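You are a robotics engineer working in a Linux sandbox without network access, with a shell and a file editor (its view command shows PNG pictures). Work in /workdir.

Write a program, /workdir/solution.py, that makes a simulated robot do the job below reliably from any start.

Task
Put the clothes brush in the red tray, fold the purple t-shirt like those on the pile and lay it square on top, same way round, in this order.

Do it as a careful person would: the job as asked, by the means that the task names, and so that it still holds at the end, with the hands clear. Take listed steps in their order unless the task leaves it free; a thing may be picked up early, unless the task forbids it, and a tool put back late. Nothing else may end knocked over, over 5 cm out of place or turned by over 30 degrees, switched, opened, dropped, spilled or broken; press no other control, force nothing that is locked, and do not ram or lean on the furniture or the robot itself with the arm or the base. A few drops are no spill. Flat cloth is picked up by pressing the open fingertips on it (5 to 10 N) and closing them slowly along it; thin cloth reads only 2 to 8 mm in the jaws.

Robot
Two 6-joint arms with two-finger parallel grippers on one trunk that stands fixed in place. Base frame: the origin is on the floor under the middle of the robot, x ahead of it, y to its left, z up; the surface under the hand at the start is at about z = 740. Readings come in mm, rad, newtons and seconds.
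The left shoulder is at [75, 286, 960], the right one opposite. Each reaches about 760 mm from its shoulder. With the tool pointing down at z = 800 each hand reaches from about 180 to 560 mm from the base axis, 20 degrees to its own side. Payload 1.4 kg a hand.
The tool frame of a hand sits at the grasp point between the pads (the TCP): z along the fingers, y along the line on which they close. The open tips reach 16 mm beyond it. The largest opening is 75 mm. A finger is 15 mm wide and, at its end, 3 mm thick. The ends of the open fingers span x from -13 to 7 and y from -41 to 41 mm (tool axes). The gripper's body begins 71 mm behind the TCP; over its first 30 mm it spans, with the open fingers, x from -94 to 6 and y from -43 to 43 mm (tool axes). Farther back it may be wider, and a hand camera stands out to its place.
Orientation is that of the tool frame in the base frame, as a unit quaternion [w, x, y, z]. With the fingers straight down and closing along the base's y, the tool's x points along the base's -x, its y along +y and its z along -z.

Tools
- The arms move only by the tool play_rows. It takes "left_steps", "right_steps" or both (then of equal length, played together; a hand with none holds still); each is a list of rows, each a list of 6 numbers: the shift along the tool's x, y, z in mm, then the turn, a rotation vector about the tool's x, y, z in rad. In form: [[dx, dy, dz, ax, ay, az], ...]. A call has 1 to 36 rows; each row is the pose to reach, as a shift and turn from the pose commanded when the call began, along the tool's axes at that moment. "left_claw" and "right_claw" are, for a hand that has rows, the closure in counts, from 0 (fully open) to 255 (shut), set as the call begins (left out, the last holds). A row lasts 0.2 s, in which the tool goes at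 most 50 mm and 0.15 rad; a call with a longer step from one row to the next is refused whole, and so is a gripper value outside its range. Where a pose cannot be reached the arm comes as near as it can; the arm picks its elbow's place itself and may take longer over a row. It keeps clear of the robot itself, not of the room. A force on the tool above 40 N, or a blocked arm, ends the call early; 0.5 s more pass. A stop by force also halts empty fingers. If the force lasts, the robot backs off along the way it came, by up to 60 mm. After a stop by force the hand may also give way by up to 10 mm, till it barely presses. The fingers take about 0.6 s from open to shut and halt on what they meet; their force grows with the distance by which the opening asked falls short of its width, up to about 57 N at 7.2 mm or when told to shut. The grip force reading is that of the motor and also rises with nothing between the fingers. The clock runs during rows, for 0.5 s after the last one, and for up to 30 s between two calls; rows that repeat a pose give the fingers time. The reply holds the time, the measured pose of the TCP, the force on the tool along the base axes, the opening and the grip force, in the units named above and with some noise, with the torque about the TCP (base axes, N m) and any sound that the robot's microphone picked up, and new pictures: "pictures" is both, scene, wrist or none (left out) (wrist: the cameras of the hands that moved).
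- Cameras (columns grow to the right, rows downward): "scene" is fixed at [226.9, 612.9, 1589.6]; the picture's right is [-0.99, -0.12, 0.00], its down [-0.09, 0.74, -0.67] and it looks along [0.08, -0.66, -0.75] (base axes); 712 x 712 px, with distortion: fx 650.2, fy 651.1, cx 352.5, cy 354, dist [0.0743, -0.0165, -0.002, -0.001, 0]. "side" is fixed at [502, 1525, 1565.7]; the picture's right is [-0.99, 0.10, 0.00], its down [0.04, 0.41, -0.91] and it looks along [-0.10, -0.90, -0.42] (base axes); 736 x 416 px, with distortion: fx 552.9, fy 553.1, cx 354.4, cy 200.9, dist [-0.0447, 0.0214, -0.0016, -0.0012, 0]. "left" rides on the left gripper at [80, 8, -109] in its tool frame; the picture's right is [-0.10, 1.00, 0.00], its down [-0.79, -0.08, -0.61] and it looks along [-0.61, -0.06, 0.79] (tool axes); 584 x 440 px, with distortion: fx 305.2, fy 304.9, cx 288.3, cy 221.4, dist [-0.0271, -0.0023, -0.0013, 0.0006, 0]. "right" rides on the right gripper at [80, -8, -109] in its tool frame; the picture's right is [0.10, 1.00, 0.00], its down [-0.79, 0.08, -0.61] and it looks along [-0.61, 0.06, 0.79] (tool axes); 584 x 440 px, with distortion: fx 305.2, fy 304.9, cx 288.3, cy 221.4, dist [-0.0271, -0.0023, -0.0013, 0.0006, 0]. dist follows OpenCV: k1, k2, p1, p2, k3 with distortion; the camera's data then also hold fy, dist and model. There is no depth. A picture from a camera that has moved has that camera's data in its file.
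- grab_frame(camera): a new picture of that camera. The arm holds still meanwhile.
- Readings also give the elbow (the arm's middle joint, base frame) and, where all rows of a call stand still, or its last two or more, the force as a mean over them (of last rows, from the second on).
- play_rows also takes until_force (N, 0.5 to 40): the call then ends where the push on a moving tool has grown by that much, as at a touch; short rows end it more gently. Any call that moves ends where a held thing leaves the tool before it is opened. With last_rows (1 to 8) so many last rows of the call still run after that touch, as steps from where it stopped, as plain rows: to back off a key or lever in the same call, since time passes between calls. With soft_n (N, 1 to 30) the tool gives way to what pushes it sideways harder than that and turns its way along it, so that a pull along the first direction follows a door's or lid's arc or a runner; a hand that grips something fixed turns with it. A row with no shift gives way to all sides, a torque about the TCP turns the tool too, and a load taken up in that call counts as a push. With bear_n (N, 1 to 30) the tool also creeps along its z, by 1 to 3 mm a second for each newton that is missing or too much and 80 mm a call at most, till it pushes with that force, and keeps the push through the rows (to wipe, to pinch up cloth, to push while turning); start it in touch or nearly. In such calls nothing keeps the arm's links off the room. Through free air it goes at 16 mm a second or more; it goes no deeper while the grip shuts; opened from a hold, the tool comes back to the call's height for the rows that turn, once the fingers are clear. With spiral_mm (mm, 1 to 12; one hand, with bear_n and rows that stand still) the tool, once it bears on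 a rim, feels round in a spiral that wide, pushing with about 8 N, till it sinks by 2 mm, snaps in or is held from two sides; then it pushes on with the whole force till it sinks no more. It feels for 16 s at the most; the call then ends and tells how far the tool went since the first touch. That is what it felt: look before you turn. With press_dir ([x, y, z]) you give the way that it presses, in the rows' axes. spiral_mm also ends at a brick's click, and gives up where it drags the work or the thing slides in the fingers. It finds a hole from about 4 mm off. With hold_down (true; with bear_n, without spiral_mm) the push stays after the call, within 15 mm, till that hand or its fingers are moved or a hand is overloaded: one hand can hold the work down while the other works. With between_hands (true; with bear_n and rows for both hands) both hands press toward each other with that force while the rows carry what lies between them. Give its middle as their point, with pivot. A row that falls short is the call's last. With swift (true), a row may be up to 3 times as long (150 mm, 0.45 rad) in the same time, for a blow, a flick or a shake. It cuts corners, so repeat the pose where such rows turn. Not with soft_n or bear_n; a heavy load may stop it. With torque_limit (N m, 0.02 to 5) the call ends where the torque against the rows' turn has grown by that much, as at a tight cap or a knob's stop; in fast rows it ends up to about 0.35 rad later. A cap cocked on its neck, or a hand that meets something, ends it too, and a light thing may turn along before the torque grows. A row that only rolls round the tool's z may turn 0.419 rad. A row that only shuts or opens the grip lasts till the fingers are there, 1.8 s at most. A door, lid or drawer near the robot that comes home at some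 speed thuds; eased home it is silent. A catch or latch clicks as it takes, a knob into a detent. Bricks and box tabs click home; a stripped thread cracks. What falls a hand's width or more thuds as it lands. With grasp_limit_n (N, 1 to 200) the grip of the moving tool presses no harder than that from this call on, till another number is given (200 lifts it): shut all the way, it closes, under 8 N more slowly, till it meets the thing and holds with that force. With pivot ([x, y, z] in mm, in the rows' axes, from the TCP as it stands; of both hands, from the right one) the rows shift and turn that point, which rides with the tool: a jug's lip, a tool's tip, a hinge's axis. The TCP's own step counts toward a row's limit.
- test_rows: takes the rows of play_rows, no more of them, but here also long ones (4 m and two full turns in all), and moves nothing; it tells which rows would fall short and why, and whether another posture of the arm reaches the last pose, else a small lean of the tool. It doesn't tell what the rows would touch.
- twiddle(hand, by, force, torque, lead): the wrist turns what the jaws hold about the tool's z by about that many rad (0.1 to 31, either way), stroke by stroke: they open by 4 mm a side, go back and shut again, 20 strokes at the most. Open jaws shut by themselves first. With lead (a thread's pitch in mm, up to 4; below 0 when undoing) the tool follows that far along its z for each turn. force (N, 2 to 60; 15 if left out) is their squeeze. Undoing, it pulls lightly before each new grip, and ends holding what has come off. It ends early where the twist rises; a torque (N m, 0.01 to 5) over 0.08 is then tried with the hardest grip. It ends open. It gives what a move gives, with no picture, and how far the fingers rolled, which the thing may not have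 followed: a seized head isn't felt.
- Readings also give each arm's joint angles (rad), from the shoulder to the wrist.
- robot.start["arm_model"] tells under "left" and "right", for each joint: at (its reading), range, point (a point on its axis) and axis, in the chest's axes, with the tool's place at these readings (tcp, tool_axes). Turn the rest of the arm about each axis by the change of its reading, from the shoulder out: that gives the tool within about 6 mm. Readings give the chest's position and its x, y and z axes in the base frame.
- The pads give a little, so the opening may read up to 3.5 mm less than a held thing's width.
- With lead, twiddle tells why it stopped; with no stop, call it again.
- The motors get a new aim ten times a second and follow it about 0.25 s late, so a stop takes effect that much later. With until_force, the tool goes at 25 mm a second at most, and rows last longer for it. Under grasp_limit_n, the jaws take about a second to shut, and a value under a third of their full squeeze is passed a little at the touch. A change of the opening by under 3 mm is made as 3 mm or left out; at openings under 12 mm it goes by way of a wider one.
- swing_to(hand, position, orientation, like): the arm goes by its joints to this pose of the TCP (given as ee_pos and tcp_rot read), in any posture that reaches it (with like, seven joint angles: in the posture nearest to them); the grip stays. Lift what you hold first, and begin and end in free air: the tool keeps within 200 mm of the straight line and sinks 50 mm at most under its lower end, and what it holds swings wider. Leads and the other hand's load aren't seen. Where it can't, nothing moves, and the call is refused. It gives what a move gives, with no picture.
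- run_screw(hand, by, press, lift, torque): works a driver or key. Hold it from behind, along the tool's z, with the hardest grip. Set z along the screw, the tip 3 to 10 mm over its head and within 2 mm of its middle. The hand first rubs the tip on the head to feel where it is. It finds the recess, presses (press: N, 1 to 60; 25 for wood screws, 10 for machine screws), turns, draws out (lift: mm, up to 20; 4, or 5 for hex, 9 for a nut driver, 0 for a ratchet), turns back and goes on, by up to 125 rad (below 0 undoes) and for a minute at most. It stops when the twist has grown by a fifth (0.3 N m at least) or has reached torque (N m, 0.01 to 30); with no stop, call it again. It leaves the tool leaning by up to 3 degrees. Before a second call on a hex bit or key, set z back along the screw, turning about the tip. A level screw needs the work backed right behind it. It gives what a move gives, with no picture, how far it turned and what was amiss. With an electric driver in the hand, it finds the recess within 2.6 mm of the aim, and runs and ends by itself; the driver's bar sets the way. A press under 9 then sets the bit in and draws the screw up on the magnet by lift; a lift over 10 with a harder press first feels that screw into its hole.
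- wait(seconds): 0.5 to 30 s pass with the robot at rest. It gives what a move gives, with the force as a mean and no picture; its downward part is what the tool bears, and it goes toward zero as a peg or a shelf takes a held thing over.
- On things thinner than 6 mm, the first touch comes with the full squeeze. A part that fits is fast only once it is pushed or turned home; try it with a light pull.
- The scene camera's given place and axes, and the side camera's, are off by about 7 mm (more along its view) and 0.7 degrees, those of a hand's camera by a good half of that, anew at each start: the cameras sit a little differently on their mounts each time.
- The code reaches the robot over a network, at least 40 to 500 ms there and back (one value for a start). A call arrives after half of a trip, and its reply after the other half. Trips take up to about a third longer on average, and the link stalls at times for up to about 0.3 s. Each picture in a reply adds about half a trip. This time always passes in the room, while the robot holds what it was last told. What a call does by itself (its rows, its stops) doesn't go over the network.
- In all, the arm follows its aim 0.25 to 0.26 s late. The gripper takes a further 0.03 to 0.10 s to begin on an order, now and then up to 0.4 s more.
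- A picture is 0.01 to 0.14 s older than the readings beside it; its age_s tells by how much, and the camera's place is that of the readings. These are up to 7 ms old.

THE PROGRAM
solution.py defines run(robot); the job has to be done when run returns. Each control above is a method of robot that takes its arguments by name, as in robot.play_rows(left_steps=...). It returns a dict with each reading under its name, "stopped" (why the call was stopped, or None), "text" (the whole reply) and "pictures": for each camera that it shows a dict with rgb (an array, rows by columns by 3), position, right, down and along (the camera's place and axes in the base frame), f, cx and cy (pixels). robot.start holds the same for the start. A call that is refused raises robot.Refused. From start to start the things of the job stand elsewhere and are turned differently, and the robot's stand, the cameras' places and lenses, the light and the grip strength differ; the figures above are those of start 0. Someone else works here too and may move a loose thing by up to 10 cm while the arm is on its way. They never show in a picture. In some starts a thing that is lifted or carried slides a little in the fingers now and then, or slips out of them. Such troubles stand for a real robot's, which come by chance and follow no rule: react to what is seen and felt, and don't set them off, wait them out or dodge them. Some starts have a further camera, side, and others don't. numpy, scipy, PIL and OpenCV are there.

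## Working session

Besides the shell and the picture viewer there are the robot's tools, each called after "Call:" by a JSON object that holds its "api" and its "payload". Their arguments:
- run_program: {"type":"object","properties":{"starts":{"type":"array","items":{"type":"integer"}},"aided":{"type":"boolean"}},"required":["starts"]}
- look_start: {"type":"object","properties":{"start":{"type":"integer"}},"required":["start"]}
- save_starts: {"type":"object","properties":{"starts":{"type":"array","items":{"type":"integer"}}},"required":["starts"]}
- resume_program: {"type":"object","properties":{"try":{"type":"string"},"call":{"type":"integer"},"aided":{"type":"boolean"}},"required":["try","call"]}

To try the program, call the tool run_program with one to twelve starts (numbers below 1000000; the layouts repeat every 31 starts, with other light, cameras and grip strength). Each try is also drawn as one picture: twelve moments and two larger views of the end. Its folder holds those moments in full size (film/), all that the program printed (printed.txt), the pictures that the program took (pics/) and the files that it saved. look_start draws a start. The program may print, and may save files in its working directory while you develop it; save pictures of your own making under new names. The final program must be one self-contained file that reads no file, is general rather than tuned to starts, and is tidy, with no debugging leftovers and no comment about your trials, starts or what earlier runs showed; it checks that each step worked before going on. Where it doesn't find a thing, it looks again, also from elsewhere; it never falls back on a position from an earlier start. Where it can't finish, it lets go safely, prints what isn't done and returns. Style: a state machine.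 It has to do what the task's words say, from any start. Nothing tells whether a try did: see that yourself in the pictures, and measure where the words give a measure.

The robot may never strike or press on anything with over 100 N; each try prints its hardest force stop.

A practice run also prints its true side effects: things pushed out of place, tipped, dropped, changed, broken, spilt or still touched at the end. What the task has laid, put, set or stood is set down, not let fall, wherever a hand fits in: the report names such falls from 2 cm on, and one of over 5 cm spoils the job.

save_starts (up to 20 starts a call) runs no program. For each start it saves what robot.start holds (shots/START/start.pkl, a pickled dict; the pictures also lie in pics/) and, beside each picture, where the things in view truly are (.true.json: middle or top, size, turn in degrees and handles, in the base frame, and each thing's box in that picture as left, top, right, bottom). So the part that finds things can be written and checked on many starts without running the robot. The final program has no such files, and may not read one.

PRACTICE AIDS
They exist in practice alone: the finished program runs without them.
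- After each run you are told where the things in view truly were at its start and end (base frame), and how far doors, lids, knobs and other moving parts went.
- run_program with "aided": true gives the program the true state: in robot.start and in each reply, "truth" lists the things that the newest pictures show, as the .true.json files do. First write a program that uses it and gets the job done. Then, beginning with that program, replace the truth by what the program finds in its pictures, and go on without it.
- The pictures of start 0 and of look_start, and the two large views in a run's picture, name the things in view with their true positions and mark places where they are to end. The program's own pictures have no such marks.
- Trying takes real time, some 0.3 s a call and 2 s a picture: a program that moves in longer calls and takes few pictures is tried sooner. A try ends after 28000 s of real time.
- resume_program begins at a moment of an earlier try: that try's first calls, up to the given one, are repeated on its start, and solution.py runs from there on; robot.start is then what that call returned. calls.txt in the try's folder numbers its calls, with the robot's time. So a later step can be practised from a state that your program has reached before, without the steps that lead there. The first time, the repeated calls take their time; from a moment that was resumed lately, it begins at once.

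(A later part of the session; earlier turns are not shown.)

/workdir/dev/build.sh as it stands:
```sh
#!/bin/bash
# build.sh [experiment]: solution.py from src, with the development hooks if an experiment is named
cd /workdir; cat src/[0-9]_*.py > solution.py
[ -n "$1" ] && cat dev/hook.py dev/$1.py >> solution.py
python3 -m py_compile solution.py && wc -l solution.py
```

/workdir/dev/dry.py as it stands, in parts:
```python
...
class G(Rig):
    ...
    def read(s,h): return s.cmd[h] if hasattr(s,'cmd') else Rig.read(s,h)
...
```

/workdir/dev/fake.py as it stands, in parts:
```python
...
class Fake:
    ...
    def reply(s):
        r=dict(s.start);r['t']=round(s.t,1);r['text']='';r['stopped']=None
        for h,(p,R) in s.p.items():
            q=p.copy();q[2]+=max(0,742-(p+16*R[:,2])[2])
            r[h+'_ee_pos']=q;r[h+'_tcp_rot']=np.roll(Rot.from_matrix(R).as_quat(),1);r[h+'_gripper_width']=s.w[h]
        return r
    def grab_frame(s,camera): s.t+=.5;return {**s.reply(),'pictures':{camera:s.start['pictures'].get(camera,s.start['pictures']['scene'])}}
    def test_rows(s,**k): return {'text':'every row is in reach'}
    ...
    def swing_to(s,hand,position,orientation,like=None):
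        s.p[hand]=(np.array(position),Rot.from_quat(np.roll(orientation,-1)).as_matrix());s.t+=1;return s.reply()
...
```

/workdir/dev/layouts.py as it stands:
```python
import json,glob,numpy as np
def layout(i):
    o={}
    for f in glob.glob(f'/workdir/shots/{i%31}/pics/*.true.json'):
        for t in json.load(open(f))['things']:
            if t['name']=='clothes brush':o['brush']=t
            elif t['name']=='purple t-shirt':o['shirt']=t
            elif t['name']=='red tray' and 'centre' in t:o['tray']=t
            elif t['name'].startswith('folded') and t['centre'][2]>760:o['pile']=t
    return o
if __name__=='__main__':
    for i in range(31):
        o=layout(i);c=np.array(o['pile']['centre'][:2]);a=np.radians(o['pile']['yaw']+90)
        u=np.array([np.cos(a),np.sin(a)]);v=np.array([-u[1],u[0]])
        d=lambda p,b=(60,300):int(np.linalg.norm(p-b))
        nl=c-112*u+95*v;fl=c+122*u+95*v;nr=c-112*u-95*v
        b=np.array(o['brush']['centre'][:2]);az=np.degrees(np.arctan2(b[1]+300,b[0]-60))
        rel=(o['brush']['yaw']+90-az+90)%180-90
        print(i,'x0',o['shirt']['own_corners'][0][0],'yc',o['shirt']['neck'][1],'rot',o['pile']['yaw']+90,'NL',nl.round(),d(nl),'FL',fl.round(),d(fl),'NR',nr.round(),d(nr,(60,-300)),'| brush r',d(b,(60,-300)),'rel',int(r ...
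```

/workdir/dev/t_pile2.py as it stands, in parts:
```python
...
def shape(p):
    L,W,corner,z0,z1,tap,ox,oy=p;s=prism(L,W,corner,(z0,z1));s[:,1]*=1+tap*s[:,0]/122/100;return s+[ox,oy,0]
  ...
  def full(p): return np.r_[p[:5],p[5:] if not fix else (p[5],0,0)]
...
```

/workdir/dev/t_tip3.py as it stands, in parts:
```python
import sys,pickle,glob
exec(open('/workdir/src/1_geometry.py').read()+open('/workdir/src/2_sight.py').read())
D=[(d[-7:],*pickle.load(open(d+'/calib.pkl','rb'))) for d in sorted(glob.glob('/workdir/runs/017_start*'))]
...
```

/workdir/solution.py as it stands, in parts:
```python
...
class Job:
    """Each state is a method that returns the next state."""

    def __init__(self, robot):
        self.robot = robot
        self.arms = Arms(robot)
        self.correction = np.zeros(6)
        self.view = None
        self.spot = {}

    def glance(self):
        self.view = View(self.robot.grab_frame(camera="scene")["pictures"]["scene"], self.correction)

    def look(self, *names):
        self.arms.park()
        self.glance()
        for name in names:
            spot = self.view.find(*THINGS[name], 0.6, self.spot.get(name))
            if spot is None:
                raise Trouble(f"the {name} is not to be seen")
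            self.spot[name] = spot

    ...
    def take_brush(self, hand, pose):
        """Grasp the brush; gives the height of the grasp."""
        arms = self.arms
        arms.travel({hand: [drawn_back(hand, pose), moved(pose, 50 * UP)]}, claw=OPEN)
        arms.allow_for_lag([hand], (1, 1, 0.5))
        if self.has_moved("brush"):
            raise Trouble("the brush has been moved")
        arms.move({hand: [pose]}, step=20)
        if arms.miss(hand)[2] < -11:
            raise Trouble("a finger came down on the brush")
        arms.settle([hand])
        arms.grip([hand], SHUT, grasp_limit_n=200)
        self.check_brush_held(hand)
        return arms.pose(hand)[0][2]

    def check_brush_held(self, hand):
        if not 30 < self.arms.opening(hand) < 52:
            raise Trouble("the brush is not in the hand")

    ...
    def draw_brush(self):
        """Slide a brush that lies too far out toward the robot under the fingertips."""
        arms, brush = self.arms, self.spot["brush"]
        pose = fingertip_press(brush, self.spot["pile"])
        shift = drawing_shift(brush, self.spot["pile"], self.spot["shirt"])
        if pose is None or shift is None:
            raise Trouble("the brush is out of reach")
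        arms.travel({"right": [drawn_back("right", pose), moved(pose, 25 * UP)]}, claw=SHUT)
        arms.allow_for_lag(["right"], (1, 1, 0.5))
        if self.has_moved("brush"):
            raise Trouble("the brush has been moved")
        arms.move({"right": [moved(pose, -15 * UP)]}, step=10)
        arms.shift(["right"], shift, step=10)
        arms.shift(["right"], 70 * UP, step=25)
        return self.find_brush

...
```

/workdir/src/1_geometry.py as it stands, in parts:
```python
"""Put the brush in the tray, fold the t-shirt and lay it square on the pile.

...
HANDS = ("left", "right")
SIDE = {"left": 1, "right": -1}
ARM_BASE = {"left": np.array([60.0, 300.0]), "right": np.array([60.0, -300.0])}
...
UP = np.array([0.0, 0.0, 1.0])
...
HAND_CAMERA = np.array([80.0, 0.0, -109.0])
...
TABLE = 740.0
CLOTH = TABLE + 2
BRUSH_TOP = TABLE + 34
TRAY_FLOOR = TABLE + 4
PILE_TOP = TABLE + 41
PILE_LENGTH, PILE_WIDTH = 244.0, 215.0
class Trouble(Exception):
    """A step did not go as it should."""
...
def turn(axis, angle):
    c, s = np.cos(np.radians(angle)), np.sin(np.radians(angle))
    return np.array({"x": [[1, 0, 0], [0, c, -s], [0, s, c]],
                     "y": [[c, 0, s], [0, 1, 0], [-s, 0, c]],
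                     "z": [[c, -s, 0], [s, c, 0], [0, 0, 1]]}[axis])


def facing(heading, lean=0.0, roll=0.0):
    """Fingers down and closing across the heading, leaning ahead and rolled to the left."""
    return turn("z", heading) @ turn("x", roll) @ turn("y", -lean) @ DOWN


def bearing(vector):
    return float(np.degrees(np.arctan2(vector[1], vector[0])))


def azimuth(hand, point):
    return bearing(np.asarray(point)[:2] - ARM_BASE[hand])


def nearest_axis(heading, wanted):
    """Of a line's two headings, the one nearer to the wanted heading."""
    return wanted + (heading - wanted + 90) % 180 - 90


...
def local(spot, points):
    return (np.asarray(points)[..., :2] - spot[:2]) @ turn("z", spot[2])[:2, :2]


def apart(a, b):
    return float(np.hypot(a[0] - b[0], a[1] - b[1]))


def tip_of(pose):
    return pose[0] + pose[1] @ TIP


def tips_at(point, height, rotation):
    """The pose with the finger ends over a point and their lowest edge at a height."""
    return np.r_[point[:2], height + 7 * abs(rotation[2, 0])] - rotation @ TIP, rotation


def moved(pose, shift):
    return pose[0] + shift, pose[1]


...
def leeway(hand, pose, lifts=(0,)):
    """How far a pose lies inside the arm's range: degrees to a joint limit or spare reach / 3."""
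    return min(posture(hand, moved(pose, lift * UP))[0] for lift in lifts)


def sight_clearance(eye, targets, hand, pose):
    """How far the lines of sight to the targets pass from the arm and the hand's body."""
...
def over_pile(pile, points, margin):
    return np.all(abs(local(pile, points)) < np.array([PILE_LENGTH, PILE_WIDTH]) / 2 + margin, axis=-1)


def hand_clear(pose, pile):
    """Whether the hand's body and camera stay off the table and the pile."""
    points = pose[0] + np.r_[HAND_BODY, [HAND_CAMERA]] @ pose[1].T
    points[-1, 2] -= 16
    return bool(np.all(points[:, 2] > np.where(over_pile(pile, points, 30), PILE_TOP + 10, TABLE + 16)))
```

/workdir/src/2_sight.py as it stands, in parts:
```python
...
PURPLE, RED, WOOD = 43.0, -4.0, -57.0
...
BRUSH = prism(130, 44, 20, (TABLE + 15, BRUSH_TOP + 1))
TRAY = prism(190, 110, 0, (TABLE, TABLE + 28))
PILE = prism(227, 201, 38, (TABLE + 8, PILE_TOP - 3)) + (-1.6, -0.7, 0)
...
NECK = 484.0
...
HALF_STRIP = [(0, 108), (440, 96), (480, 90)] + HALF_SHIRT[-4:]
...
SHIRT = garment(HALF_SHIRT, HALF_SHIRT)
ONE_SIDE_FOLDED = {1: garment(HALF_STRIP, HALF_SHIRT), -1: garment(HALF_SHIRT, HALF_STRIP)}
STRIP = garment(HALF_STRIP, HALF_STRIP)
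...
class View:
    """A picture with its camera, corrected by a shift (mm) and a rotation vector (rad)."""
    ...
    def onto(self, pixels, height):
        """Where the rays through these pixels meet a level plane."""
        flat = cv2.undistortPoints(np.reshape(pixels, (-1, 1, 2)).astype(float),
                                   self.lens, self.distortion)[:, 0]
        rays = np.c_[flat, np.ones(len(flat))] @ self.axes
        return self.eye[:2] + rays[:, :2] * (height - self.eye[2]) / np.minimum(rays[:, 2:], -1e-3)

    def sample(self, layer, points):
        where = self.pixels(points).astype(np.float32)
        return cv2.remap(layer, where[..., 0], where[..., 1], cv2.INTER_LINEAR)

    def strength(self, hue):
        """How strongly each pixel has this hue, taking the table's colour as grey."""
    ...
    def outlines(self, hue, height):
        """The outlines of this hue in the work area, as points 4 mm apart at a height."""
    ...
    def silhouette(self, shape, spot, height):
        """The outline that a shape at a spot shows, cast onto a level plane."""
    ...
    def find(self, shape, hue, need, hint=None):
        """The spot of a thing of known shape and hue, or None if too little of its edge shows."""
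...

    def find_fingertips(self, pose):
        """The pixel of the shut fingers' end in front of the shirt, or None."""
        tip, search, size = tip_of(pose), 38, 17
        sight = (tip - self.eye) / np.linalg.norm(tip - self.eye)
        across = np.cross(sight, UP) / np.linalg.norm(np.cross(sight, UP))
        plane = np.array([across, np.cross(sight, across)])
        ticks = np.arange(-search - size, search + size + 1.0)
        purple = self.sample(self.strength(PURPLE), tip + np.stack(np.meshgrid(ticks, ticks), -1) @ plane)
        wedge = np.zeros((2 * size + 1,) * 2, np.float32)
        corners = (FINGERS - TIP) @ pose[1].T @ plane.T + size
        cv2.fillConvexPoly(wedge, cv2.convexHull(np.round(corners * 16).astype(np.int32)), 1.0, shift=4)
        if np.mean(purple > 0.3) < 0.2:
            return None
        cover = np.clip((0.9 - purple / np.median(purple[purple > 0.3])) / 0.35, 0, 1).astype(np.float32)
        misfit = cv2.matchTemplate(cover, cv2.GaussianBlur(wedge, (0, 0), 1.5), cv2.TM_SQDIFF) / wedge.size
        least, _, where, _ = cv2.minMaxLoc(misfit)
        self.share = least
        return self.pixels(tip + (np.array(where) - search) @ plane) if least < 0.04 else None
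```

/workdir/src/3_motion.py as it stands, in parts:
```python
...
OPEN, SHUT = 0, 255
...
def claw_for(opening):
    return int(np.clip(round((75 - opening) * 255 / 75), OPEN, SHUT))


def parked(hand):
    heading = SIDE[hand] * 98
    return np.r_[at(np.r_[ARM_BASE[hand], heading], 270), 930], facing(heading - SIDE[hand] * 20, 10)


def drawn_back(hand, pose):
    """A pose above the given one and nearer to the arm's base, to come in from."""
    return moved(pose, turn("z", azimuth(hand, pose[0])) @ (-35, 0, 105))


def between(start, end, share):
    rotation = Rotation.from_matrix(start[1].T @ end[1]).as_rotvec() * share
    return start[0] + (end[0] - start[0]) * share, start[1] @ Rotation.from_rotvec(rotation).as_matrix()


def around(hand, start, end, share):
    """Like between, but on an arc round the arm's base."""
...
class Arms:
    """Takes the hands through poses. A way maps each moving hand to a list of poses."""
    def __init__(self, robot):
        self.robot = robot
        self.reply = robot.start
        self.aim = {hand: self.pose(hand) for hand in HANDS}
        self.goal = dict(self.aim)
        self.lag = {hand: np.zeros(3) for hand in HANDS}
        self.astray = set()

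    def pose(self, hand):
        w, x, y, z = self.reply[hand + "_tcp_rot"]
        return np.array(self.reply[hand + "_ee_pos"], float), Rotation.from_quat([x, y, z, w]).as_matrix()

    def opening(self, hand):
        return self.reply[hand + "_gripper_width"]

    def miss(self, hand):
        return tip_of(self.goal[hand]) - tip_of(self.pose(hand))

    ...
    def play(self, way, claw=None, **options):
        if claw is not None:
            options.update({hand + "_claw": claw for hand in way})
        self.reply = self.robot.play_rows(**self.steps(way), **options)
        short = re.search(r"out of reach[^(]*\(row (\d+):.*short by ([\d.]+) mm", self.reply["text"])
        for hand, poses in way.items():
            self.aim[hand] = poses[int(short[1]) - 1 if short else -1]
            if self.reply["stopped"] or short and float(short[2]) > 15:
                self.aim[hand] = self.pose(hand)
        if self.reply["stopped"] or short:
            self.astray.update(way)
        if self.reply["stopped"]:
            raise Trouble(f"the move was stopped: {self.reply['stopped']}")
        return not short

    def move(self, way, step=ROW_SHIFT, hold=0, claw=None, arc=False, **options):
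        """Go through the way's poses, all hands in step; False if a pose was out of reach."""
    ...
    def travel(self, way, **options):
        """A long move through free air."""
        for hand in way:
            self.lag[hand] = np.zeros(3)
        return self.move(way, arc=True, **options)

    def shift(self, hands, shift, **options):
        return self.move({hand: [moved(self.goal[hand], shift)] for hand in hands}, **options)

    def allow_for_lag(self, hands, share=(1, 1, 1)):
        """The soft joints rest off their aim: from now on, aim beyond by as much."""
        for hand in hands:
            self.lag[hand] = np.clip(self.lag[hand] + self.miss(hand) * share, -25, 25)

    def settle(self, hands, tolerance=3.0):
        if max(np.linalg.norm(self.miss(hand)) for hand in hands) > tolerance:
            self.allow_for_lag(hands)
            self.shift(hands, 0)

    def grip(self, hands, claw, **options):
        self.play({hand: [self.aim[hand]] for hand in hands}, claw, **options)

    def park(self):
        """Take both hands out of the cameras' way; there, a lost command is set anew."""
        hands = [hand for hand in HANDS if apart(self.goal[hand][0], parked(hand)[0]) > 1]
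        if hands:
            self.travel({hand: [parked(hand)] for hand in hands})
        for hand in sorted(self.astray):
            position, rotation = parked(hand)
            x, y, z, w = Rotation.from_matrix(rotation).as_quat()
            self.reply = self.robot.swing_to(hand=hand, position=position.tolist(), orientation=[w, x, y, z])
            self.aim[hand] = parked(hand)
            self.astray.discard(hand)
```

View /workdir/view/a.png

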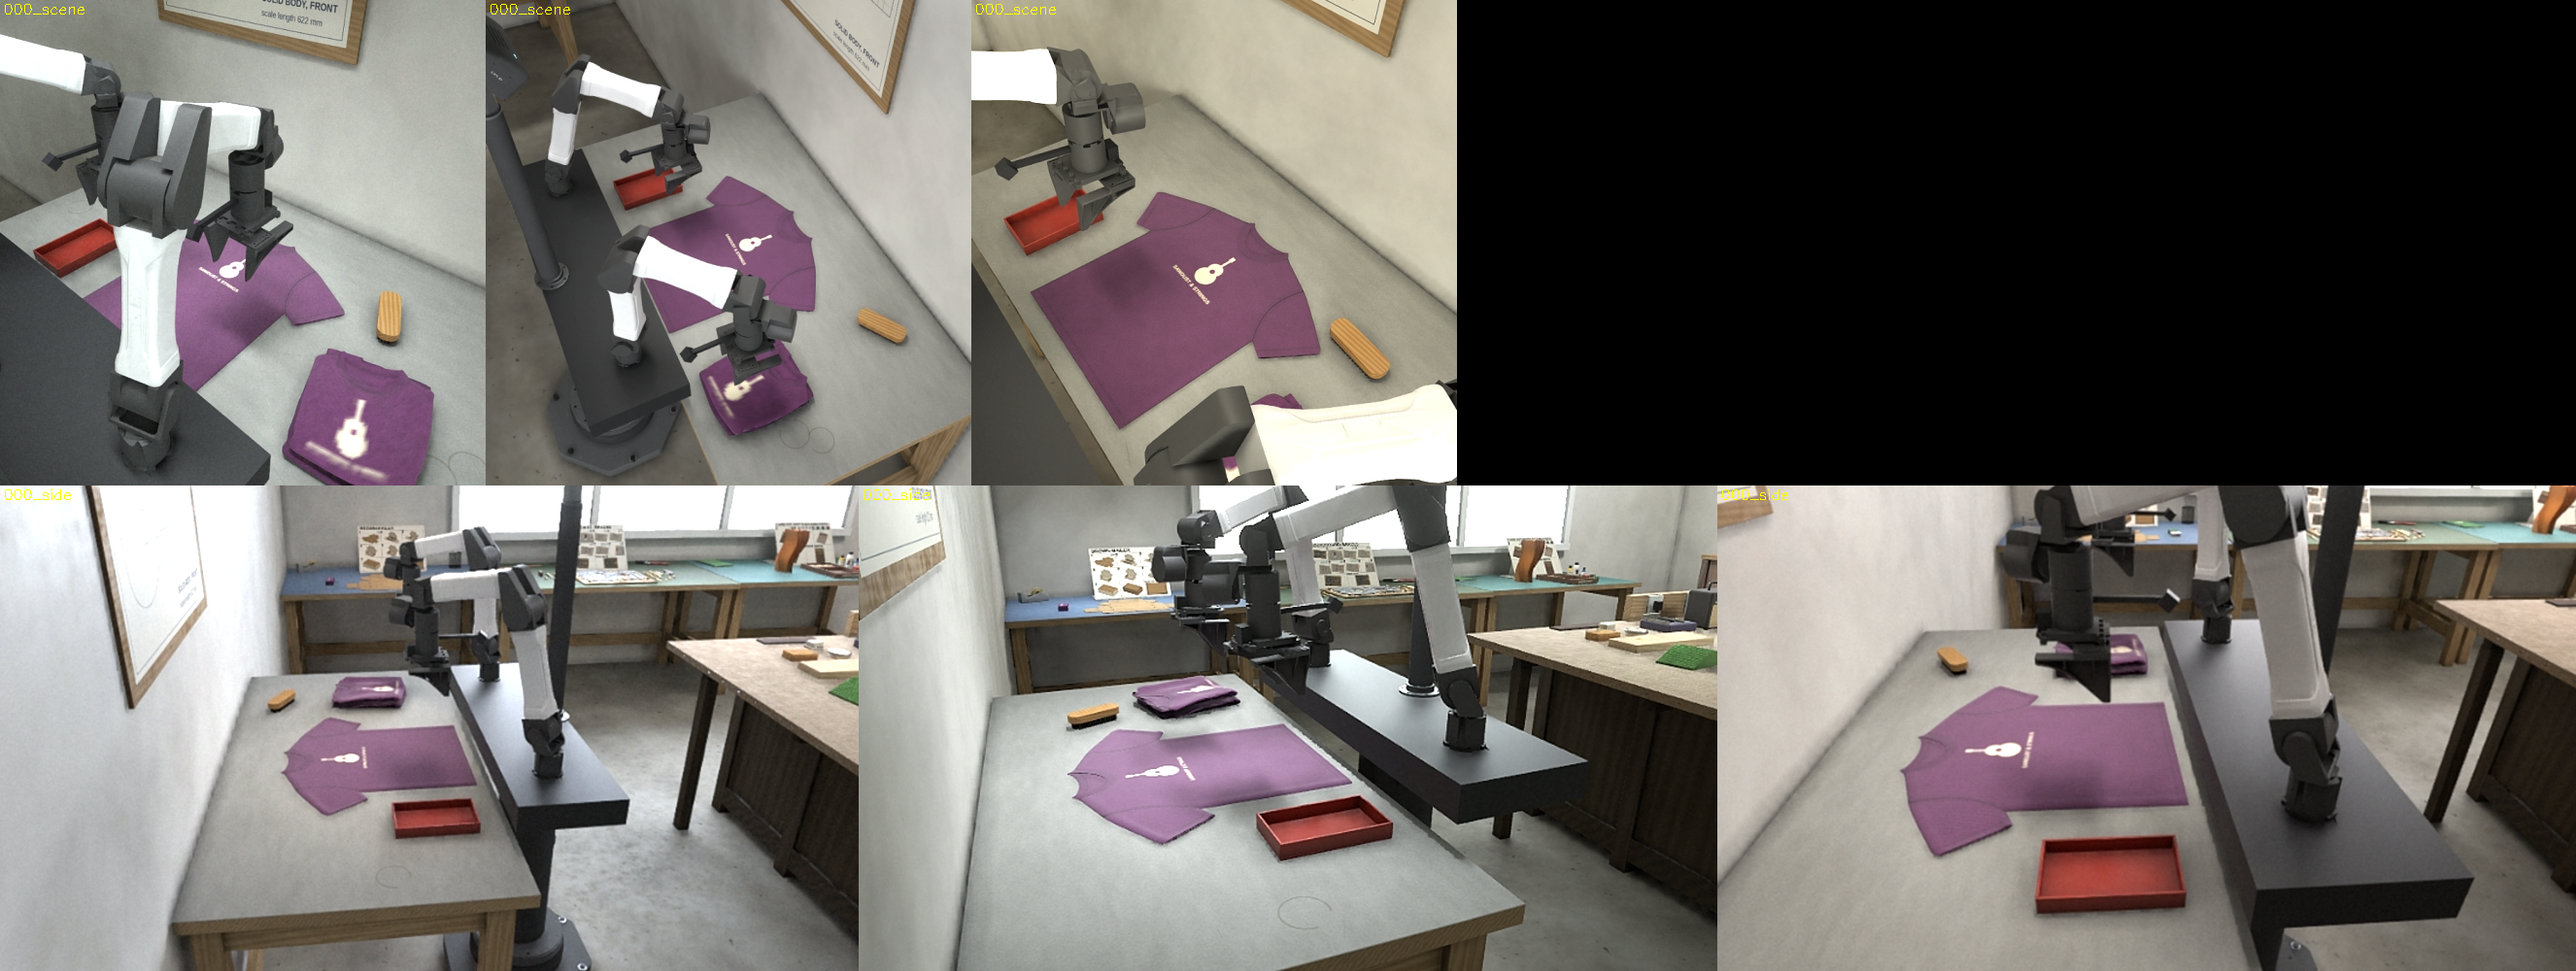

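```bash
cd /workdir; python3 - <<'E'
p='src/3_motion.py';s=open(p).read()
a=s.index('def parked(hand)');b=s.index('def drawn_back')
s=s[:a]+'''def parking_pose(hand, eye):
    """A pose out to the hand's own side that hides the least of the table from the camera."""
    table = np.array([(x, y, TABLE) for x in range(190, 780, 50) for y in range(-600, 500, 50)])
    poses = [(np.r_[at(np.r_[ARM_BASE[hand], SIDE[hand] * heading], radius), 920], facing(SIDE[hand] * heading, 10))
             for heading, radius in ((85, 270), (100, 270), (115, 400), (130, 420))]
    return min(poses, key=lambda pose: np.sum(sight_clearance(eye, table, hand, pose) < 0))


'''+s[b:]
s=s.replace('''        self.reply = robot.start
        self.aim =''','''        self.reply = robot.start
        self.offset = {hand: np.zeros(3) for hand in HANDS}
        self.aim =''')
s=s.replace('''        self.astray = set()

''','''        self.claw = {hand: OPEN for hand in HANDS}
        self.astray = set()
        eye = np.asarray(robot.start["pictures"]["scene"]["position"])
        self.parking = {hand: parking_pose(hand, eye) for hand in HANDS}

''')
s=s.replace('''        return np.array(self.reply[hand + "_ee_pos"], float), Rotation.from_quat([x, y, z, w]).as_matrix()
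''','''        return self.reply[hand + "_ee_pos"] + self.offset[hand], Rotation.from_quat([x, y, z, w]).as_matrix()

    def correct(self, hand, shift):
        """The hand truly lies by this shift from where it was believed to be."""
        self.offset[hand] = self.offset[hand] + shift
        self.aim[hand], self.goal[hand] = moved(self.aim[hand], shift), moved(self.goal[hand], shift)
''')
s=s.replace('''            options.update({hand + "_claw": claw for hand in way})
''','''            options.update({hand + "_claw": claw for hand in way})
            self.claw.update({hand: claw for hand in way})
''')
a=s.index('    def park(self)')
s=s[:a]+'''    def park(self, hands=HANDS):
        """Take the hands out of the camera's way; there, a lost command is set anew."""
        way = {hand: [self.parking[hand]] for hand in hands if apart(self.aim[hand][0], self.parking[hand][0]) > 20}
        if way:
            self.travel(way)
        for hand in sorted(self.astray.intersection(hands)):
            position, rotation = self.parking[hand]
            x, y, z, w = Rotation.from_matrix(rotation).as_quat()
            self.reply = self.robot.swing_to(hand=hand, position=(position - self.offset[hand]).tolist(),
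                                             orientation=[w, x, y, z])
            self.aim[hand] = self.goal[hand] = self.parking[hand]
            self.astray.discard(hand)
'''
open(p,'w').write(s)

p='src/2_sight.py';s=open(p).read()
s=s.replace('''    def find_fingertips(self, pose):''','''    def shows_shift(self, earlier, shape, hue, spot):
        """Whether the thing's hue shows near its spot where an earlier view had none."""
        height, ticks = shape[:, 2].mean(), np.arange(-260.0, 261.0, 4)
        middle = at(spot, *shape[:, :2].mean(0))
        grid = np.stack(np.meshgrid(middle[0] + ticks, middle[1] + ticks, height), -1)[:, :, 0]
        before = cv2.dilate(earlier.sample(earlier.strength(hue), grid), np.ones((5, 5), np.uint8))
        new = (self.sample(self.strength(hue), grid) > 0.3) & (before < 0.2)
        points = grid[cv2.erode(new.astype(np.uint8), np.ones((2, 2), np.uint8)) > 0][:, :2]
        edge = self.silhouette(shape, spot, height).astype(np.float32)
        outside = [-cv2.pointPolygonTest(edge, (float(x), float(y)), True) for x, y in points]
        return sum(6 < gap < 110 for gap in outside) > 12

    def find_fingertips(self, pose):''')
s+='''

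def showing_pose(hand, point, eye):
    """A pose with the fingertips on the cloth, turned so that the camera sees them."""
    def merit(option):
        pose = option[0]
        return min(sight_clearance(eye, tip_of(pose), hand, pose)[0], 45) - option[1]

    options = [(tips_at(point, CLOTH, facing(azimuth(hand, point) + swing, lean, roll)),
                0.3 * (abs(lean) + abs(roll)) + 0.03 * abs(swing))
               for swing, lean, roll in itertools.product((-60, -30, 0, 30, 60), (-15, 0, 15, 30), (-24, -12, 0, 12, 24))]
    return max((option for option in options if leeway(hand, option[0], (-15, 80)) > 6
                and (option[0][0] + option[0][1] @ HAND_CAMERA)[0] > 200), key=merit)[0]


def reconcile(touches):
    """The camera's correction and each hand's level offset that best explain where fingertips were seen."""
    spread = np.r_[np.full(3, 6.0), np.full(3, np.radians(0.45)), np.full(4, 3.0)]

    def unpack(values):
        values = values * spread
        return values[:6], dict(zip(HANDS, values[6:].reshape(2, 2)))

    def misfit(values):
        correction, offsets = unpack(values)
        gaps = [View(picture, correction).onto(pixel, CLOTH)[0] - tip[:2] - offsets[hand]
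                for hand, picture, pixel, tip in touches]
        return np.r_[values, np.ravel(gaps) / 2.5]

    return unpack(least_squares(misfit, np.zeros(10), loss="soft_l1", f_scale=2).x)
'''
open(p,'w').write(s)
E
cat > src/4_brush.py <<'E'


# ---------------------------------------------------------------- plans for the brush

GRASP_HEIGHT = BRUSH_TOP - 7


def upright_grasp(brush):
    """The left hand's pose straight over the brush's middle, if it reaches there."""
    pose = np.r_[brush[:2], GRASP_HEIGHT + 2], facing(nearest_axis(brush[2], azimuth("left", brush)))
    return pose if leeway("left", pose, (0, 55)) > 3 else None


def leaning_grasp(brush, pile):
    """The right hand's plainest grasp as (pose, lean), or None.

    To reach farther it leans along the brush, takes it nearer to its end, comes a little
    askew so that the jaws turn it, and rolls.
    """
    outward = azimuth("right", brush)
    axis = np.r_[brush[:2], nearest_axis(brush[2], outward)]
    sense = np.sign(axis[2] - outward)
    options = itertools.product(range(0, 49, 4), (0, 15, 28, 36, 45), (0, 8, 16, 24), (0, 5, 10))
    for lean, offset, skew, roll in sorted(options, key=lambda o: np.dot(o, (0.15, 0.2, 0.4, 1))):
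        if offset + 0.42 * skew > 46:
            continue
        pose = (np.r_[at(axis, -offset), GRASP_HEIGHT + 0.4 * roll],
                facing(axis[2] - sense * skew, lean, -sense * roll))
        if leeway("right", pose, (0, 55)) > 3 and hand_clear(pose, pile):
            return pose, lean
    return None


def relay_pose(shirt, lean):
    """Where the right hand sets the brush on the flat shirt, in the left hand's reach."""
    poses = [(np.array([x, y, GRASP_HEIGHT + 2]), facing(heading, lean))
             for x in (360, 390) for y in (20, 50) for heading in (10, 25)
             if abs(local(shirt, (x, y))[1]) < 150]
    if not poses:
        raise Trouble("there is no place to pass the brush on")
    return max(poses, key=lambda pose: leeway("right", pose, (0, 60)))


def hook_stroke(brush, pile):
    """The right hand's two poses that pull the brush's nearer end round from behind, or None."""
    outward = azimuth("right", brush)
    axis = np.r_[brush[:2], nearest_axis(brush[2], outward + 15)]
    sense = np.sign(axis[2] - outward)
    behind = at(axis, -32, -sense * 36)
    pull = turn("z", outward + 0.5 * nearest_axis(axis[2] + 90 - outward, 0)) @ (-66, 0, 0)
    for lean, twist in itertools.product(range(30, 75, 3), (0, 20, -20, 40, -40, 60, -60, 80, -80)):
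        start = tips_at(behind, TABLE + 14, facing(outward, lean) @ turn("z", twist))
        if leeway("right", start, (0, 45)) > 3 and all(hand_clear(moved(start, k * pull), pile) for k in (0, 0.5, 1)):
            return start, moved(start, pull)
    return None
E
cat > src/5_cloth.py <<'E'


# ---------------------------------------------------------------- plans for the shirt and the pile

HEM_PINCH, SHOULDER_PINCH = (26.0, 108.0), (460.0, 92.0)
NEAREST_HEM = 184.0
STRIP_MIDDLE = 20.0
FLAP, FLAP_DRAG = 180.0, 20.0
MIDDLE_FOLD, MIDDLE_INSET, MIDDLE_DEPTH = 253.0, 50.0, 28.0
GATHERED = 37.0
LAY_DRAG, LAY_PITCH, LAY_RISE = 20.0, 20.0, 15.0
LAY_LEAN = {"left": 44.0, "right": 20.0}


def far_pose(hand, point, height, least_lean=0):
    """The hand at the shirt's shoulder, leaning outward no more than its reach needs."""
    for lean in range(least_lean, 80, 2):
        pose = tips_at(point, height, facing(azimuth(hand, point), lean))
        if leeway(hand, pose) > 5:
            return pose
    raise Trouble("the shirt's shoulder is out of reach")


def near_pose(hand, point, height):
    """The hand at the hem, leaning away from the robot and, when high, from the other arm."""
    roll = -SIDE[hand] * np.clip(0.3 * (height - CLOTH), 0, 20)
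    return tips_at(point, height, turn("x", roll) @ facing(SIDE[hand] * 17, -11))


def side_fold(shirt, side, middle):
    """The poses to pinch one side's crease, and the ways to lift it and to lay it down.

    Lifted by its crease, the side hangs down; moving outward again lays it under the body.
    The shirt ends with its middle line at y = middle.
    """
    far, near = HANDS[::side]
    pinch, lift, lay = {}, {}, {}
    for hand, (u, v) in ((far, SHOULDER_PINCH), (near, HEM_PINCH)):
        start = at(shirt, u, side * v)
        start[0] = max(start[0], NEAREST_HEM + 24)
        end = np.array([start[0], middle + side * (v - 8)])
        top = end - (0, side * (FLAP + FLAP_DRAG))
        marks = [(start - (0, side * 5), 25), (0.55 * start + 0.45 * top, 95), (top, 188),
                 (end - (0, side * (80 + FLAP_DRAG)), 72), (end - (0, side * (10 + FLAP_DRAG)), 11), (end, 2)]
        if hand == far:
            pinch[hand] = far_pose(hand, start, CLOTH)
            poses = [far_pose(hand, point, CLOTH + height, 36) for point, height in marks]
        else:
            pinch[hand] = near_pose(hand, start, CLOTH)
            poses = [near_pose(hand, point, CLOTH + height) for point, height in marks]
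        lift[hand], lay[hand] = poses[:3], poses[3:]
    return pinch, lift, lay


def across(spot, u, half_span, height, pitch=0.0):
    """Both hands side by side on a line across a spot, closing along it."""
    return {hand: tips_at(at(spot, u, SIDE[hand] * half_span), height,
                          turn("z", spot[2]) @ turn("y", -pitch) @ facing(-SIDE[hand] * 90, LAY_LEAN[hand]))
            for hand in HANDS}


def through(*stations):
    """A way through stations that each give a pose for every hand."""
    return {hand: [station[hand] for station in stations] for hand in stations[0]}


def lay_stations(pile, half_span):
    """From hanging over the pile's far edge to lying with the fold on its near edge."""
    hanging = MIDDLE_FOLD - GATHERED
    end = -PILE_LENGTH / 2 + 0.8 * GATHERED
    top = end + hanging + LAY_DRAG
    return [across(pile, u, half_span, PILE_TOP + height, pitch) for u, height, pitch in (
        (top, hanging + LAY_RISE, 45), (top - 35, hanging - 10, 42), (end + 50, 65, 25), (end, 20, LAY_PITCH))]


def course(start, end):
    """Spots on the arc along which the pile slides sideways from start to end."""
    swing = end[2] - start[2]
    steps = [turn("z", swing * share) @ np.r_[end[:2] - start[:2], swing] / 8
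             for share in (np.arange(8) + 0.5) / 8 - 0.5]
    return start + np.cumsum([np.zeros(3)] + steps, axis=0)


def slip_of(start, end):
    """The angle between the pile's sideways direction and the way that it has to go."""
    return nearest_axis(bearing(end - start) - (start[2] + end[2]) / 2 - 90, 0)


def steerable(start, end):
    return abs(slip_of(start, end)) < 20 and abs(end[2] - start[2]) < np.degrees(apart(start, end) / 380)


def laying_leeway(pile):
    stations = lay_stations(pile, 42)
    return min(leeway(hand, pose) for station in (stations[0], stations[-1]) for hand, pose in station.items())


def laying_spot(pile, edge):
    """Where both hands reach the pile, right of the strip's edge; the pile's own spot if it will do."""
    def merit(spot):
        return (min(laying_leeway(spot), 14) - 0.12 * (abs(spot[2] - pile[2]) + abs(slip_of(pile, spot)))
                - 0.5 * max(0, 358 - spot[0]))

    if pile[0] > 355 and laying_leeway(pile) > 6:
        return pile
    spots = [np.array([x, edge - 130 - 2 * abs(heading), heading])
             for x in range(330, 450, 8) for heading in range(-18, 25, 3)]
    spots = [spot for spot in spots if steerable(pile, spot)]
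    if not spots:
        raise Trouble("the pile cannot be brought in reach of both hands")
    return max(spots, key=merit)


def pushing_pose(spot, slip, side, gap, height, lean):
    """The right hand's open fingers flat against the pile's left (side 1) or right (side -1) flank."""
    point = at(spot, -side * PILE_WIDTH / 2 * np.tan(np.radians(slip)), side * (PILE_WIDTH / 2 + 7 + gap))
    return tips_at(point, height, facing(spot[2] + side * 90, lean))
E
cat > src/6_job.py <<'E'


# ---------------------------------------------------------------- the job

HUES = {"brush": WOOD, "tray": RED, "shirt": PURPLE, "pile": PURPLE}
MOST_TROUBLES, MOST_STATES = 8, 50


class Job:
    """Each state is a method that returns the next state.

    After a trouble the hands let go and the job goes on from the state in self.resume.
    """

    def __init__(self, robot):
        self.robot = robot
        self.arms = Arms(robot)
        self.correction = np.zeros(6)
        self.view = None
        self.shape = {"brush": BRUSH, "tray": TRAY, "shirt": SHIRT, "pile": PILE}
        self.spot = {}
        self.home = None
        self.folded_side = 0
        self.resume = self.calibrate
        self.to_do = ["brush in the tray", "shirt folded", "shirt on the pile"]

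    # ------------------------------------------------------------ looking

    def glance(self):
        return View(self.robot.grab_frame(camera="scene")["pictures"]["scene"], self.correction)

    def other_views(self):
        """Views from each hand's camera held over its half of the table, then from the side camera."""
        for hand in HANDS[::-1]:
            for heading in (-15, 15):
                base = np.r_[ARM_BASE[hand], heading]
                self.arms.travel({hand: [(np.r_[at(base, 300), 1040], facing(heading, 15))]}, hold=2)
                yield View(self.robot.grab_frame(camera=hand)["pictures"][hand], np.zeros(6))
            self.arms.park()
        if "side" in self.robot.start["pictures"]:
            yield View(self.robot.grab_frame(camera="side")["pictures"]["side"], np.zeros(6))

    def locate(self, view, name, need):
        spot = view.find(self.shape[name], HUES[name], need, self.spot.get(name))
        if spot is not None:
            self.spot[name] = spot
        return spot is not None

    def look(self, *names):
        self.arms.park()
        self.view = self.glance()
        for name in names:
            if not self.locate(self.view, name, 0.5):
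                if not any(self.locate(view, name, 0.6) for view in self.other_views()):
                    raise Trouble(f"the {name} is not to be seen")
                self.arms.park()

    def has_moved(self, name):
        return self.glance().shows_shift(self.view, self.shape[name], HUES[name], self.spot[name])

    def check_unmoved(self, name):
        if self.has_moved(name):
            raise Trouble(f"the {name} has been moved")

    def touch(self, hand, point):
        """Rest the shut fingertips on the shirt; gives what the camera and the arm make of their place."""
        arms = self.arms
        pose = showing_pose(hand, point, self.view.eye)
        way = {other: [arms.parking[other]] * 2 for other in HANDS}
        way[hand] = [moved(pose, 70 * UP), moved(pose, 20 * UP)]
        arms.travel(way, claw=SHUT)
        arms.move({hand: [moved(pose, -16 * UP)]}, step=12)
        view, reached = self.glance(), arms.pose(hand)
        arms.shift([hand], 90 * UP, step=30)
        height = pose[0][2] - reached[0][2]
        pixel = view.find_fingertips(moved(reached, height * UP))
        return height, (hand, view.picture, pixel, tip_of(reached))

    def calibrate(self):
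        """Bring the scene camera and the arms' readings into agreement."""
        self.look("shirt")
        touches, heights = [], {hand: [] for hand in HANDS}
        for hand in HANDS:
            for u, v in ((140, 90), (340, 110), (240, 20), (150, -30)):
                height, touch = self.touch(hand, at(self.spot["shirt"], u, SIDE[hand] * v))
                heights[hand].append(height)
                touches += [touch] if touch[2] is not None else []
                if sum(touch[0] == hand for touch in touches) == 2:
                    break
        if len(touches) < 2:
            raise Trouble("the camera does not show the fingertips")
        self.correction, offsets = reconcile(touches)
        for hand in HANDS:
            self.arms.correct(hand, np.r_[offsets[hand], np.clip(np.mean(heights[hand]), -10, 10)])
        return self.find_brush

    # ------------------------------------------------------------ the brush

    def take_brush(self, hand, pose):
        """Grasp the brush; gives the height of the grasp."""
        arms = self.arms
        arms.travel({hand: [drawn_back(hand, pose), moved(pose, 50 * UP)]}, claw=OPEN)
        arms.allow_for_lag([hand], (1, 1, 0.5))
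        self.check_unmoved("brush")
        arms.move({hand: [pose]}, step=20)
        if arms.miss(hand)[2] < -11:
            raise Trouble("a finger came down on the brush")
        arms.settle([hand])
        arms.grip([hand], SHUT, grasp_limit_n=200)
        self.check_brush_held(hand)
        return arms.pose(hand)[0][2]

    def check_brush_held(self, hand):
        if not 30 < self.arms.opening(hand) < 52:
            raise Trouble("the brush is not in the hand")

    def set_brush_down(self, hand, pose):
        arms = self.arms
        self.check_brush_held(hand)
        arms.allow_for_lag([hand], (1, 1, 0))
        arms.lag[hand][2] = 0
        arms.move({hand: [moved(pose, -4 * UP)]}, step=12)
        arms.grip([hand], claw_for(62))
        arms.shift([hand], 130 * UP, step=30)

    def find_brush(self):
        self.resume = self.find_brush
        self.look("brush", "tray", "pile", "shirt")
        brush, tray = self.spot["brush"], self.spot["tray"]
        if np.all(abs(local(tray, [at(brush, -45), at(brush, 45)])) < (82, 38)):
            self.to_do.remove("brush in the tray")
            return self.find_flat_shirt
        if upright_grasp(brush):
            return self.brush_to_tray
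        return self.pass_brush if leaning_grasp(brush, self.spot["pile"]) else self.turn_brush

    def turn_brush(self):
        """Pull a brush that lies crosswise and too far out round toward the robot."""
        arms = self.arms
        stroke = hook_stroke(self.spot["brush"], self.spot["pile"])
        if stroke is None:
            raise Trouble("the brush is out of reach")
        start, end = stroke
        arms.travel({"right": [drawn_back("right", start), moved(start, 45 * UP)]}, claw=SHUT)
        arms.allow_for_lag(["right"], (1, 1, 0.5))
        self.check_unmoved("brush")
        arms.move({"right": [start]}, step=15)
        arms.move({"right": [end]}, step=10)
        arms.move({"right": [moved(between(end, start, 0.15), 40 * UP), drawn_back("right", end)]}, step=25)
        return self.find_brush

    def pass_brush(self):
        """The right hand brings the brush to where the left one reaches it."""
        arms, pile = self.arms, self.spot["pile"]
        pose, lean = leaning_grasp(self.spot["brush"], pile)
        end = relay_pose(self.spot["shirt"], lean)
        height = self.take_brush("right", pose)
        path = [around("right", pose, end, share) for share in np.linspace(0, 1, 12)]
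        low = all(hand_clear(moved(p, 35 * UP), pile) and not over_pile(pile, p[0], 75) for p in path)
        lift = (35 if low else 62) * UP
        arms.shift(["right"], lift, step=15)
        arms.allow_for_lag(["right"], (0, 0, 1))
        arms.move({"right": [moved(end, lift)]}, step=30, arc=True)
        self.set_brush_down("right", (np.r_[end[0][:2], height + CLOTH - TABLE], end[1]))
        return self.find_brush

    def brush_to_tray(self):
        arms = self.arms
        height = self.take_brush("left", upright_grasp(self.spot["brush"]))
        arms.shift(["left"], 42 * UP, step=15)
        for _ in range(3):
            tray = self.spot["tray"]
            end = np.r_[tray[:2], height + TRAY_FLOOR - CLOTH], facing(nearest_axis(tray[2], azimuth("left", tray)))
            arms.allow_for_lag(["left"], (0, 0, 1))
            arms.move({"left": [moved(end, 40 * UP)]}, step=30, arc=True)
            if not self.has_moved("tray"):
                self.set_brush_down("left", end)
                return self.find_brush
            arms.shift(["left"], 90 * UP)
            self.look("tray")
            arms.travel({"left": [moved(end, 130 * UP)]})
        raise Trouble("the tray does not stay in one place")

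    # ------------------------------------------------------------ the shirt

    def pinch(self, poses, approach, opening, depth, thickness):
        """Press the open fingertips on the cloth and close them along it, harder if it is missed."""
        arms, hands = self.arms, list(poses)
        arms.travel({hand: [approach[hand], moved(pose, 55 * UP), moved(pose, 14 * UP)]
                     for hand, pose in poses.items()}, claw=claw_for(opening))
        self.check_unmoved("shirt")
        for extra in (0, 7, 14):
            arms.move({hand: [moved(poses[hand], -(depth + extra) * UP)] for hand in hands}, step=12)
            arms.grip(hands, SHUT, grasp_limit_n=40)
            hands = [hand for hand in hands if arms.opening(hand) < thickness]
            if not hands:
                return
            arms.move({hand: [moved(poses[hand], 14 * UP)] for hand in hands}, step=12, claw=claw_for(opening))
        raise Trouble("the cloth was not pinched up")

    def check_cloth_held(self):
        if min(self.arms.opening(hand) for hand in HANDS) < 1.5:
            raise Trouble("the shirt has slipped from a hand")

    def find_flat_shirt(self):
        self.resume = self.find_flat_shirt
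        self.look("shirt")
        return self.draw_shirt if self.spot["shirt"][0] > NEAREST_HEM + 22 else self.fold_side

    def draw_shirt(self):
        """Pull a shirt whose shoulders lie too far out toward the robot by its hem."""
        arms, shirt = self.arms, self.spot["shirt"]
        points = {hand: at(shirt, HEM_PINCH[0], SIDE[hand] * 130) for hand in HANDS}
        poses = {hand: near_pose(hand, points[hand], CLOTH) for hand in HANDS}
        self.pinch(poses, {hand: moved(poses[hand], (40, 0, 130)) for hand in HANDS}, 46, 18, 1.5)
        pull = np.array([NEAREST_HEM + 4 - shirt[0], 0, 0])
        arms.move({hand: [moved(poses[hand], 10 * UP), moved(poses[hand], pull + 5 * UP)] for hand in HANDS}, step=15)
        self.check_cloth_held()
        arms.grip(HANDS, claw_for(46))
        arms.shift(HANDS, (30, 0, 130), step=30)
        return self.find_flat_shirt

    def fold_side(self):
        """Fold one side under, shifting the shirt so that the strip ends between the arms."""
        arms, shirt = self.arms, self.spot["shirt"]
        lies = at(shirt, NECK / 2)[1]
        side = -self.folded_side or (1 if lies < STRIP_MIDDLE + 15 else -1)
        wanted = STRIP_MIDDLE + (0 if self.folded_side else side * (FLAP_DRAG + 8))
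        pinch, lift, lay = side_fold(shirt, side, side * max(side * wanted, side * lies + FLAP_DRAG + 8))
        far, near = HANDS[::side]
        aside = {far: (np.array([480.0, side * 320, 900]), facing(0, 25)),
                 near: (np.array([290.0, -side * 120, 890]), facing(0))}
        self.pinch(pinch, aside, 46, 18, 1.5)
        arms.move(lift, step=35, hold=1)
        self.check_cloth_held()
        arms.move(lay, step=25)
        self.check_cloth_held()
        arms.grip(HANDS, claw_for(46))
        arms.travel({hand: [moved(arms.goal[hand], (10, -side * 20, 60) if hand == near else 65 * UP), aside[hand]]
                     for hand in HANDS})
        self.spot["shirt"] = np.array([shirt[0], wanted, 0])
        self.shape["shirt"] = STRIP if self.folded_side else ONE_SIDE_FOLDED[side]
        self.folded_side = side
        return self.find_strip if self.shape["shirt"] is STRIP else self.find_flat_shirt

    def find_strip(self):
        self.resume = self.find_strip
        self.look("shirt", "pile")
        pile = self.spot["pile"]
        edge = min(at(self.spot["shirt"], u, -v)[1] for u, v in HALF_STRIP)
        self.destination = laying_spot(pile, edge)
        if apart(pile, self.destination) > 25 and (self.home is None or laying_leeway(pile) < 3):
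            return self.fetch_pile
        return self.fold_onto_pile

    def push_pile(self, end, lean):
        """Slide the pile sideways with the right hand's open fingers."""
        arms, start = self.arms, self.spot["pile"]
        side, slip = -np.sign(local(start, end)[1]), slip_of(start, end)

        def pose(spot, gap, height):
            return pushing_pose(spot, slip, side, gap, TABLE + height, lean)

        arms.travel({"right": [pose(start, 30, 140), pose(start, 30, 75)]}, claw=OPEN)
        arms.allow_for_lag(["right"], (1, 1, 0))
        self.check_unmoved("pile")
        arms.move({"right": [pose(start, 30, 10)]}, step=20)
        if arms.miss("right")[2] < -16:
            raise Trouble("the fingers came down on the pile")
        arms.allow_for_lag(["right"], (0, 0, 0.5))
        arms.move({"right": [pose(spot, 0, 10) for spot in course(start, end)]}, step=22)
        arms.settle(["right"], 6)
        arms.move({"right": [pose(end, 25, 20), pose(end, 35, 150)]}, step=40)
        self.spot["pile"] = end

    def fetch_pile(self):
        """Only the right hand reaches the pile's place: slide the pile to where both do."""
        start = self.spot["pile"]
        self.push_pile(self.destination, 0)
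        if self.home is None:
            self.home = start
        return self.find_strip

    def fold_onto_pile(self):
        """Lift the strip by its middle, so that it hangs double, and lay it on the pile collar up."""
        arms, pile = self.arms, self.spot["pile"]
        middle, width = self.view.section(self.spot["shirt"], MIDDLE_FOLD)
        poses = across(middle, 0, width / 2 - MIDDLE_INSET, CLOTH + 4)
        self.pinch(poses, across(middle, 10, 150, CLOTH + 140), 75, MIDDLE_DEPTH, 5.2)
        half_span = apart(*(tip_of(arms.pose(hand)) for hand in HANDS)) / 2
        over, touching, low, laid = lay_stations(pile, half_span)
        hanging = MIDDLE_FOLD - GATHERED + LAY_RISE
        arms.move(through(across(middle, 0, half_span, CLOTH + 30),
                          across(middle, 10, half_span, CLOTH + 0.6 * hanging, 22),
                          across(middle, 25, half_span, PILE_TOP + hanging + 10, 42)), step=35)
        self.check_cloth_held()
        arms.allow_for_lag(HANDS, (0, 0, 1))
        arms.move(through(over), step=30, hold=1)
        arms.allow_for_lag(HANDS, (0.7, 0.7, 0.8))
        arms.shift(HANDS, 0, hold=2)
        self.check_cloth_held()
        for hand in HANDS:
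            arms.lag[hand] *= 0.3
        arms.move(through(touching, low), step=22)
        arms.allow_for_lag(HANDS)
        arms.move(through(laid), step=20)
        self.check_cloth_held()
        arms.grip(HANDS, claw_for(31))
        axes = turn("z", pile[2])
        arms.move({hand: [moved(laid[hand], axes @ (-8, 0, 32)), moved(laid[hand], axes @ (5, SIDE[hand] * 30, 85))]
                   for hand in HANDS}, step=25)
        arms.travel({"left": [(np.array([300.0, 100, 930]), facing(-50, 15))],
                     "right": [(np.array([300.0, -420, 930]), facing(30, 10))]})
        return self.check_stack

    def check_stack(self):
        self.resume = self.check_stack
        self.look()
        return self.return_pile if self.home is not None else None

    def return_pile(self):
        self.push_pile(self.home, -15)
        self.home = None
        return self.check_stack

    # ------------------------------------------------------------ running

    def let_go(self):
        """Set down whatever is held, open the hands and take them clear."""
        arms = self.arms
        busy = [hand for hand in HANDS if apart(arms.aim[hand][0], arms.parking[hand][0]) > 20]
        holding = [hand for hand in busy if arms.claw[hand] == SHUT and arms.opening(hand) > 1.5]
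        for hand in holding:
            pose = arms.pose(hand)
            floor = PILE_TOP if "pile" in self.spot and over_pile(self.spot["pile"], pose[0], 10) else TABLE
            arms.move({hand: [moved(pose, min(0, floor + 16 - tip_of(pose)[2]) * UP)]}, step=20)
        if holding:
            arms.grip(holding, claw_for(62))
        if busy:
            arms.move({hand: [moved(arms.aim[hand], max(0, 890 - arms.aim[hand][0][2]) * UP)] for hand in busy}, step=30)
        arms.park()

    def run(self):
        state, troubles = self.calibrate, 0
        for _ in range(MOST_STATES):
            try:
                state = state()
            except (Trouble, self.robot.Refused) as trouble:
                print(f"{state.__name__}: {trouble}")
                troubles += 1
                self.let_go()
                state = self.resume if troubles < MOST_TROUBLES else None
            if state is None:
                break
        print("Not done: " + ", ".join(self.to_do) if self.to_do else "Done.")


def run(robot):
    Job(robot).run()
E
python3 - <<'E'
p='/workdir/src/2_sight.py';s=open(p).read()
s=s.replace('''    def shows_shift(''','''    def section(self, strip, u):
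        """The middle and the width of the folded strip at a distance u from its hem."""
        edge = local(strip, np.concatenate(self.outlines(PURPLE, CLOTH + 6)))
        offsets = edge[(abs(edge[:, 0] - u) < 45) & (abs(edge[:, 1]) < 125), 1]
        if min(np.sum(offsets > 60), np.sum(offsets < -60)) < 8:
            raise Trouble("the edges of the folded shirt are not to be seen")
        left, right = np.median(offsets[offsets > 60]), np.median(offsets[offsets < -60])
        return np.r_[at(strip, u, (left + right) / 2), strip[2]], left - right

    def shows_shift(''')
open(p,'w').write(s)
E
sed -n 1,200p dev/fake.py >/dev/null; dev/build.sh
```

```text
1054 solution.py
```

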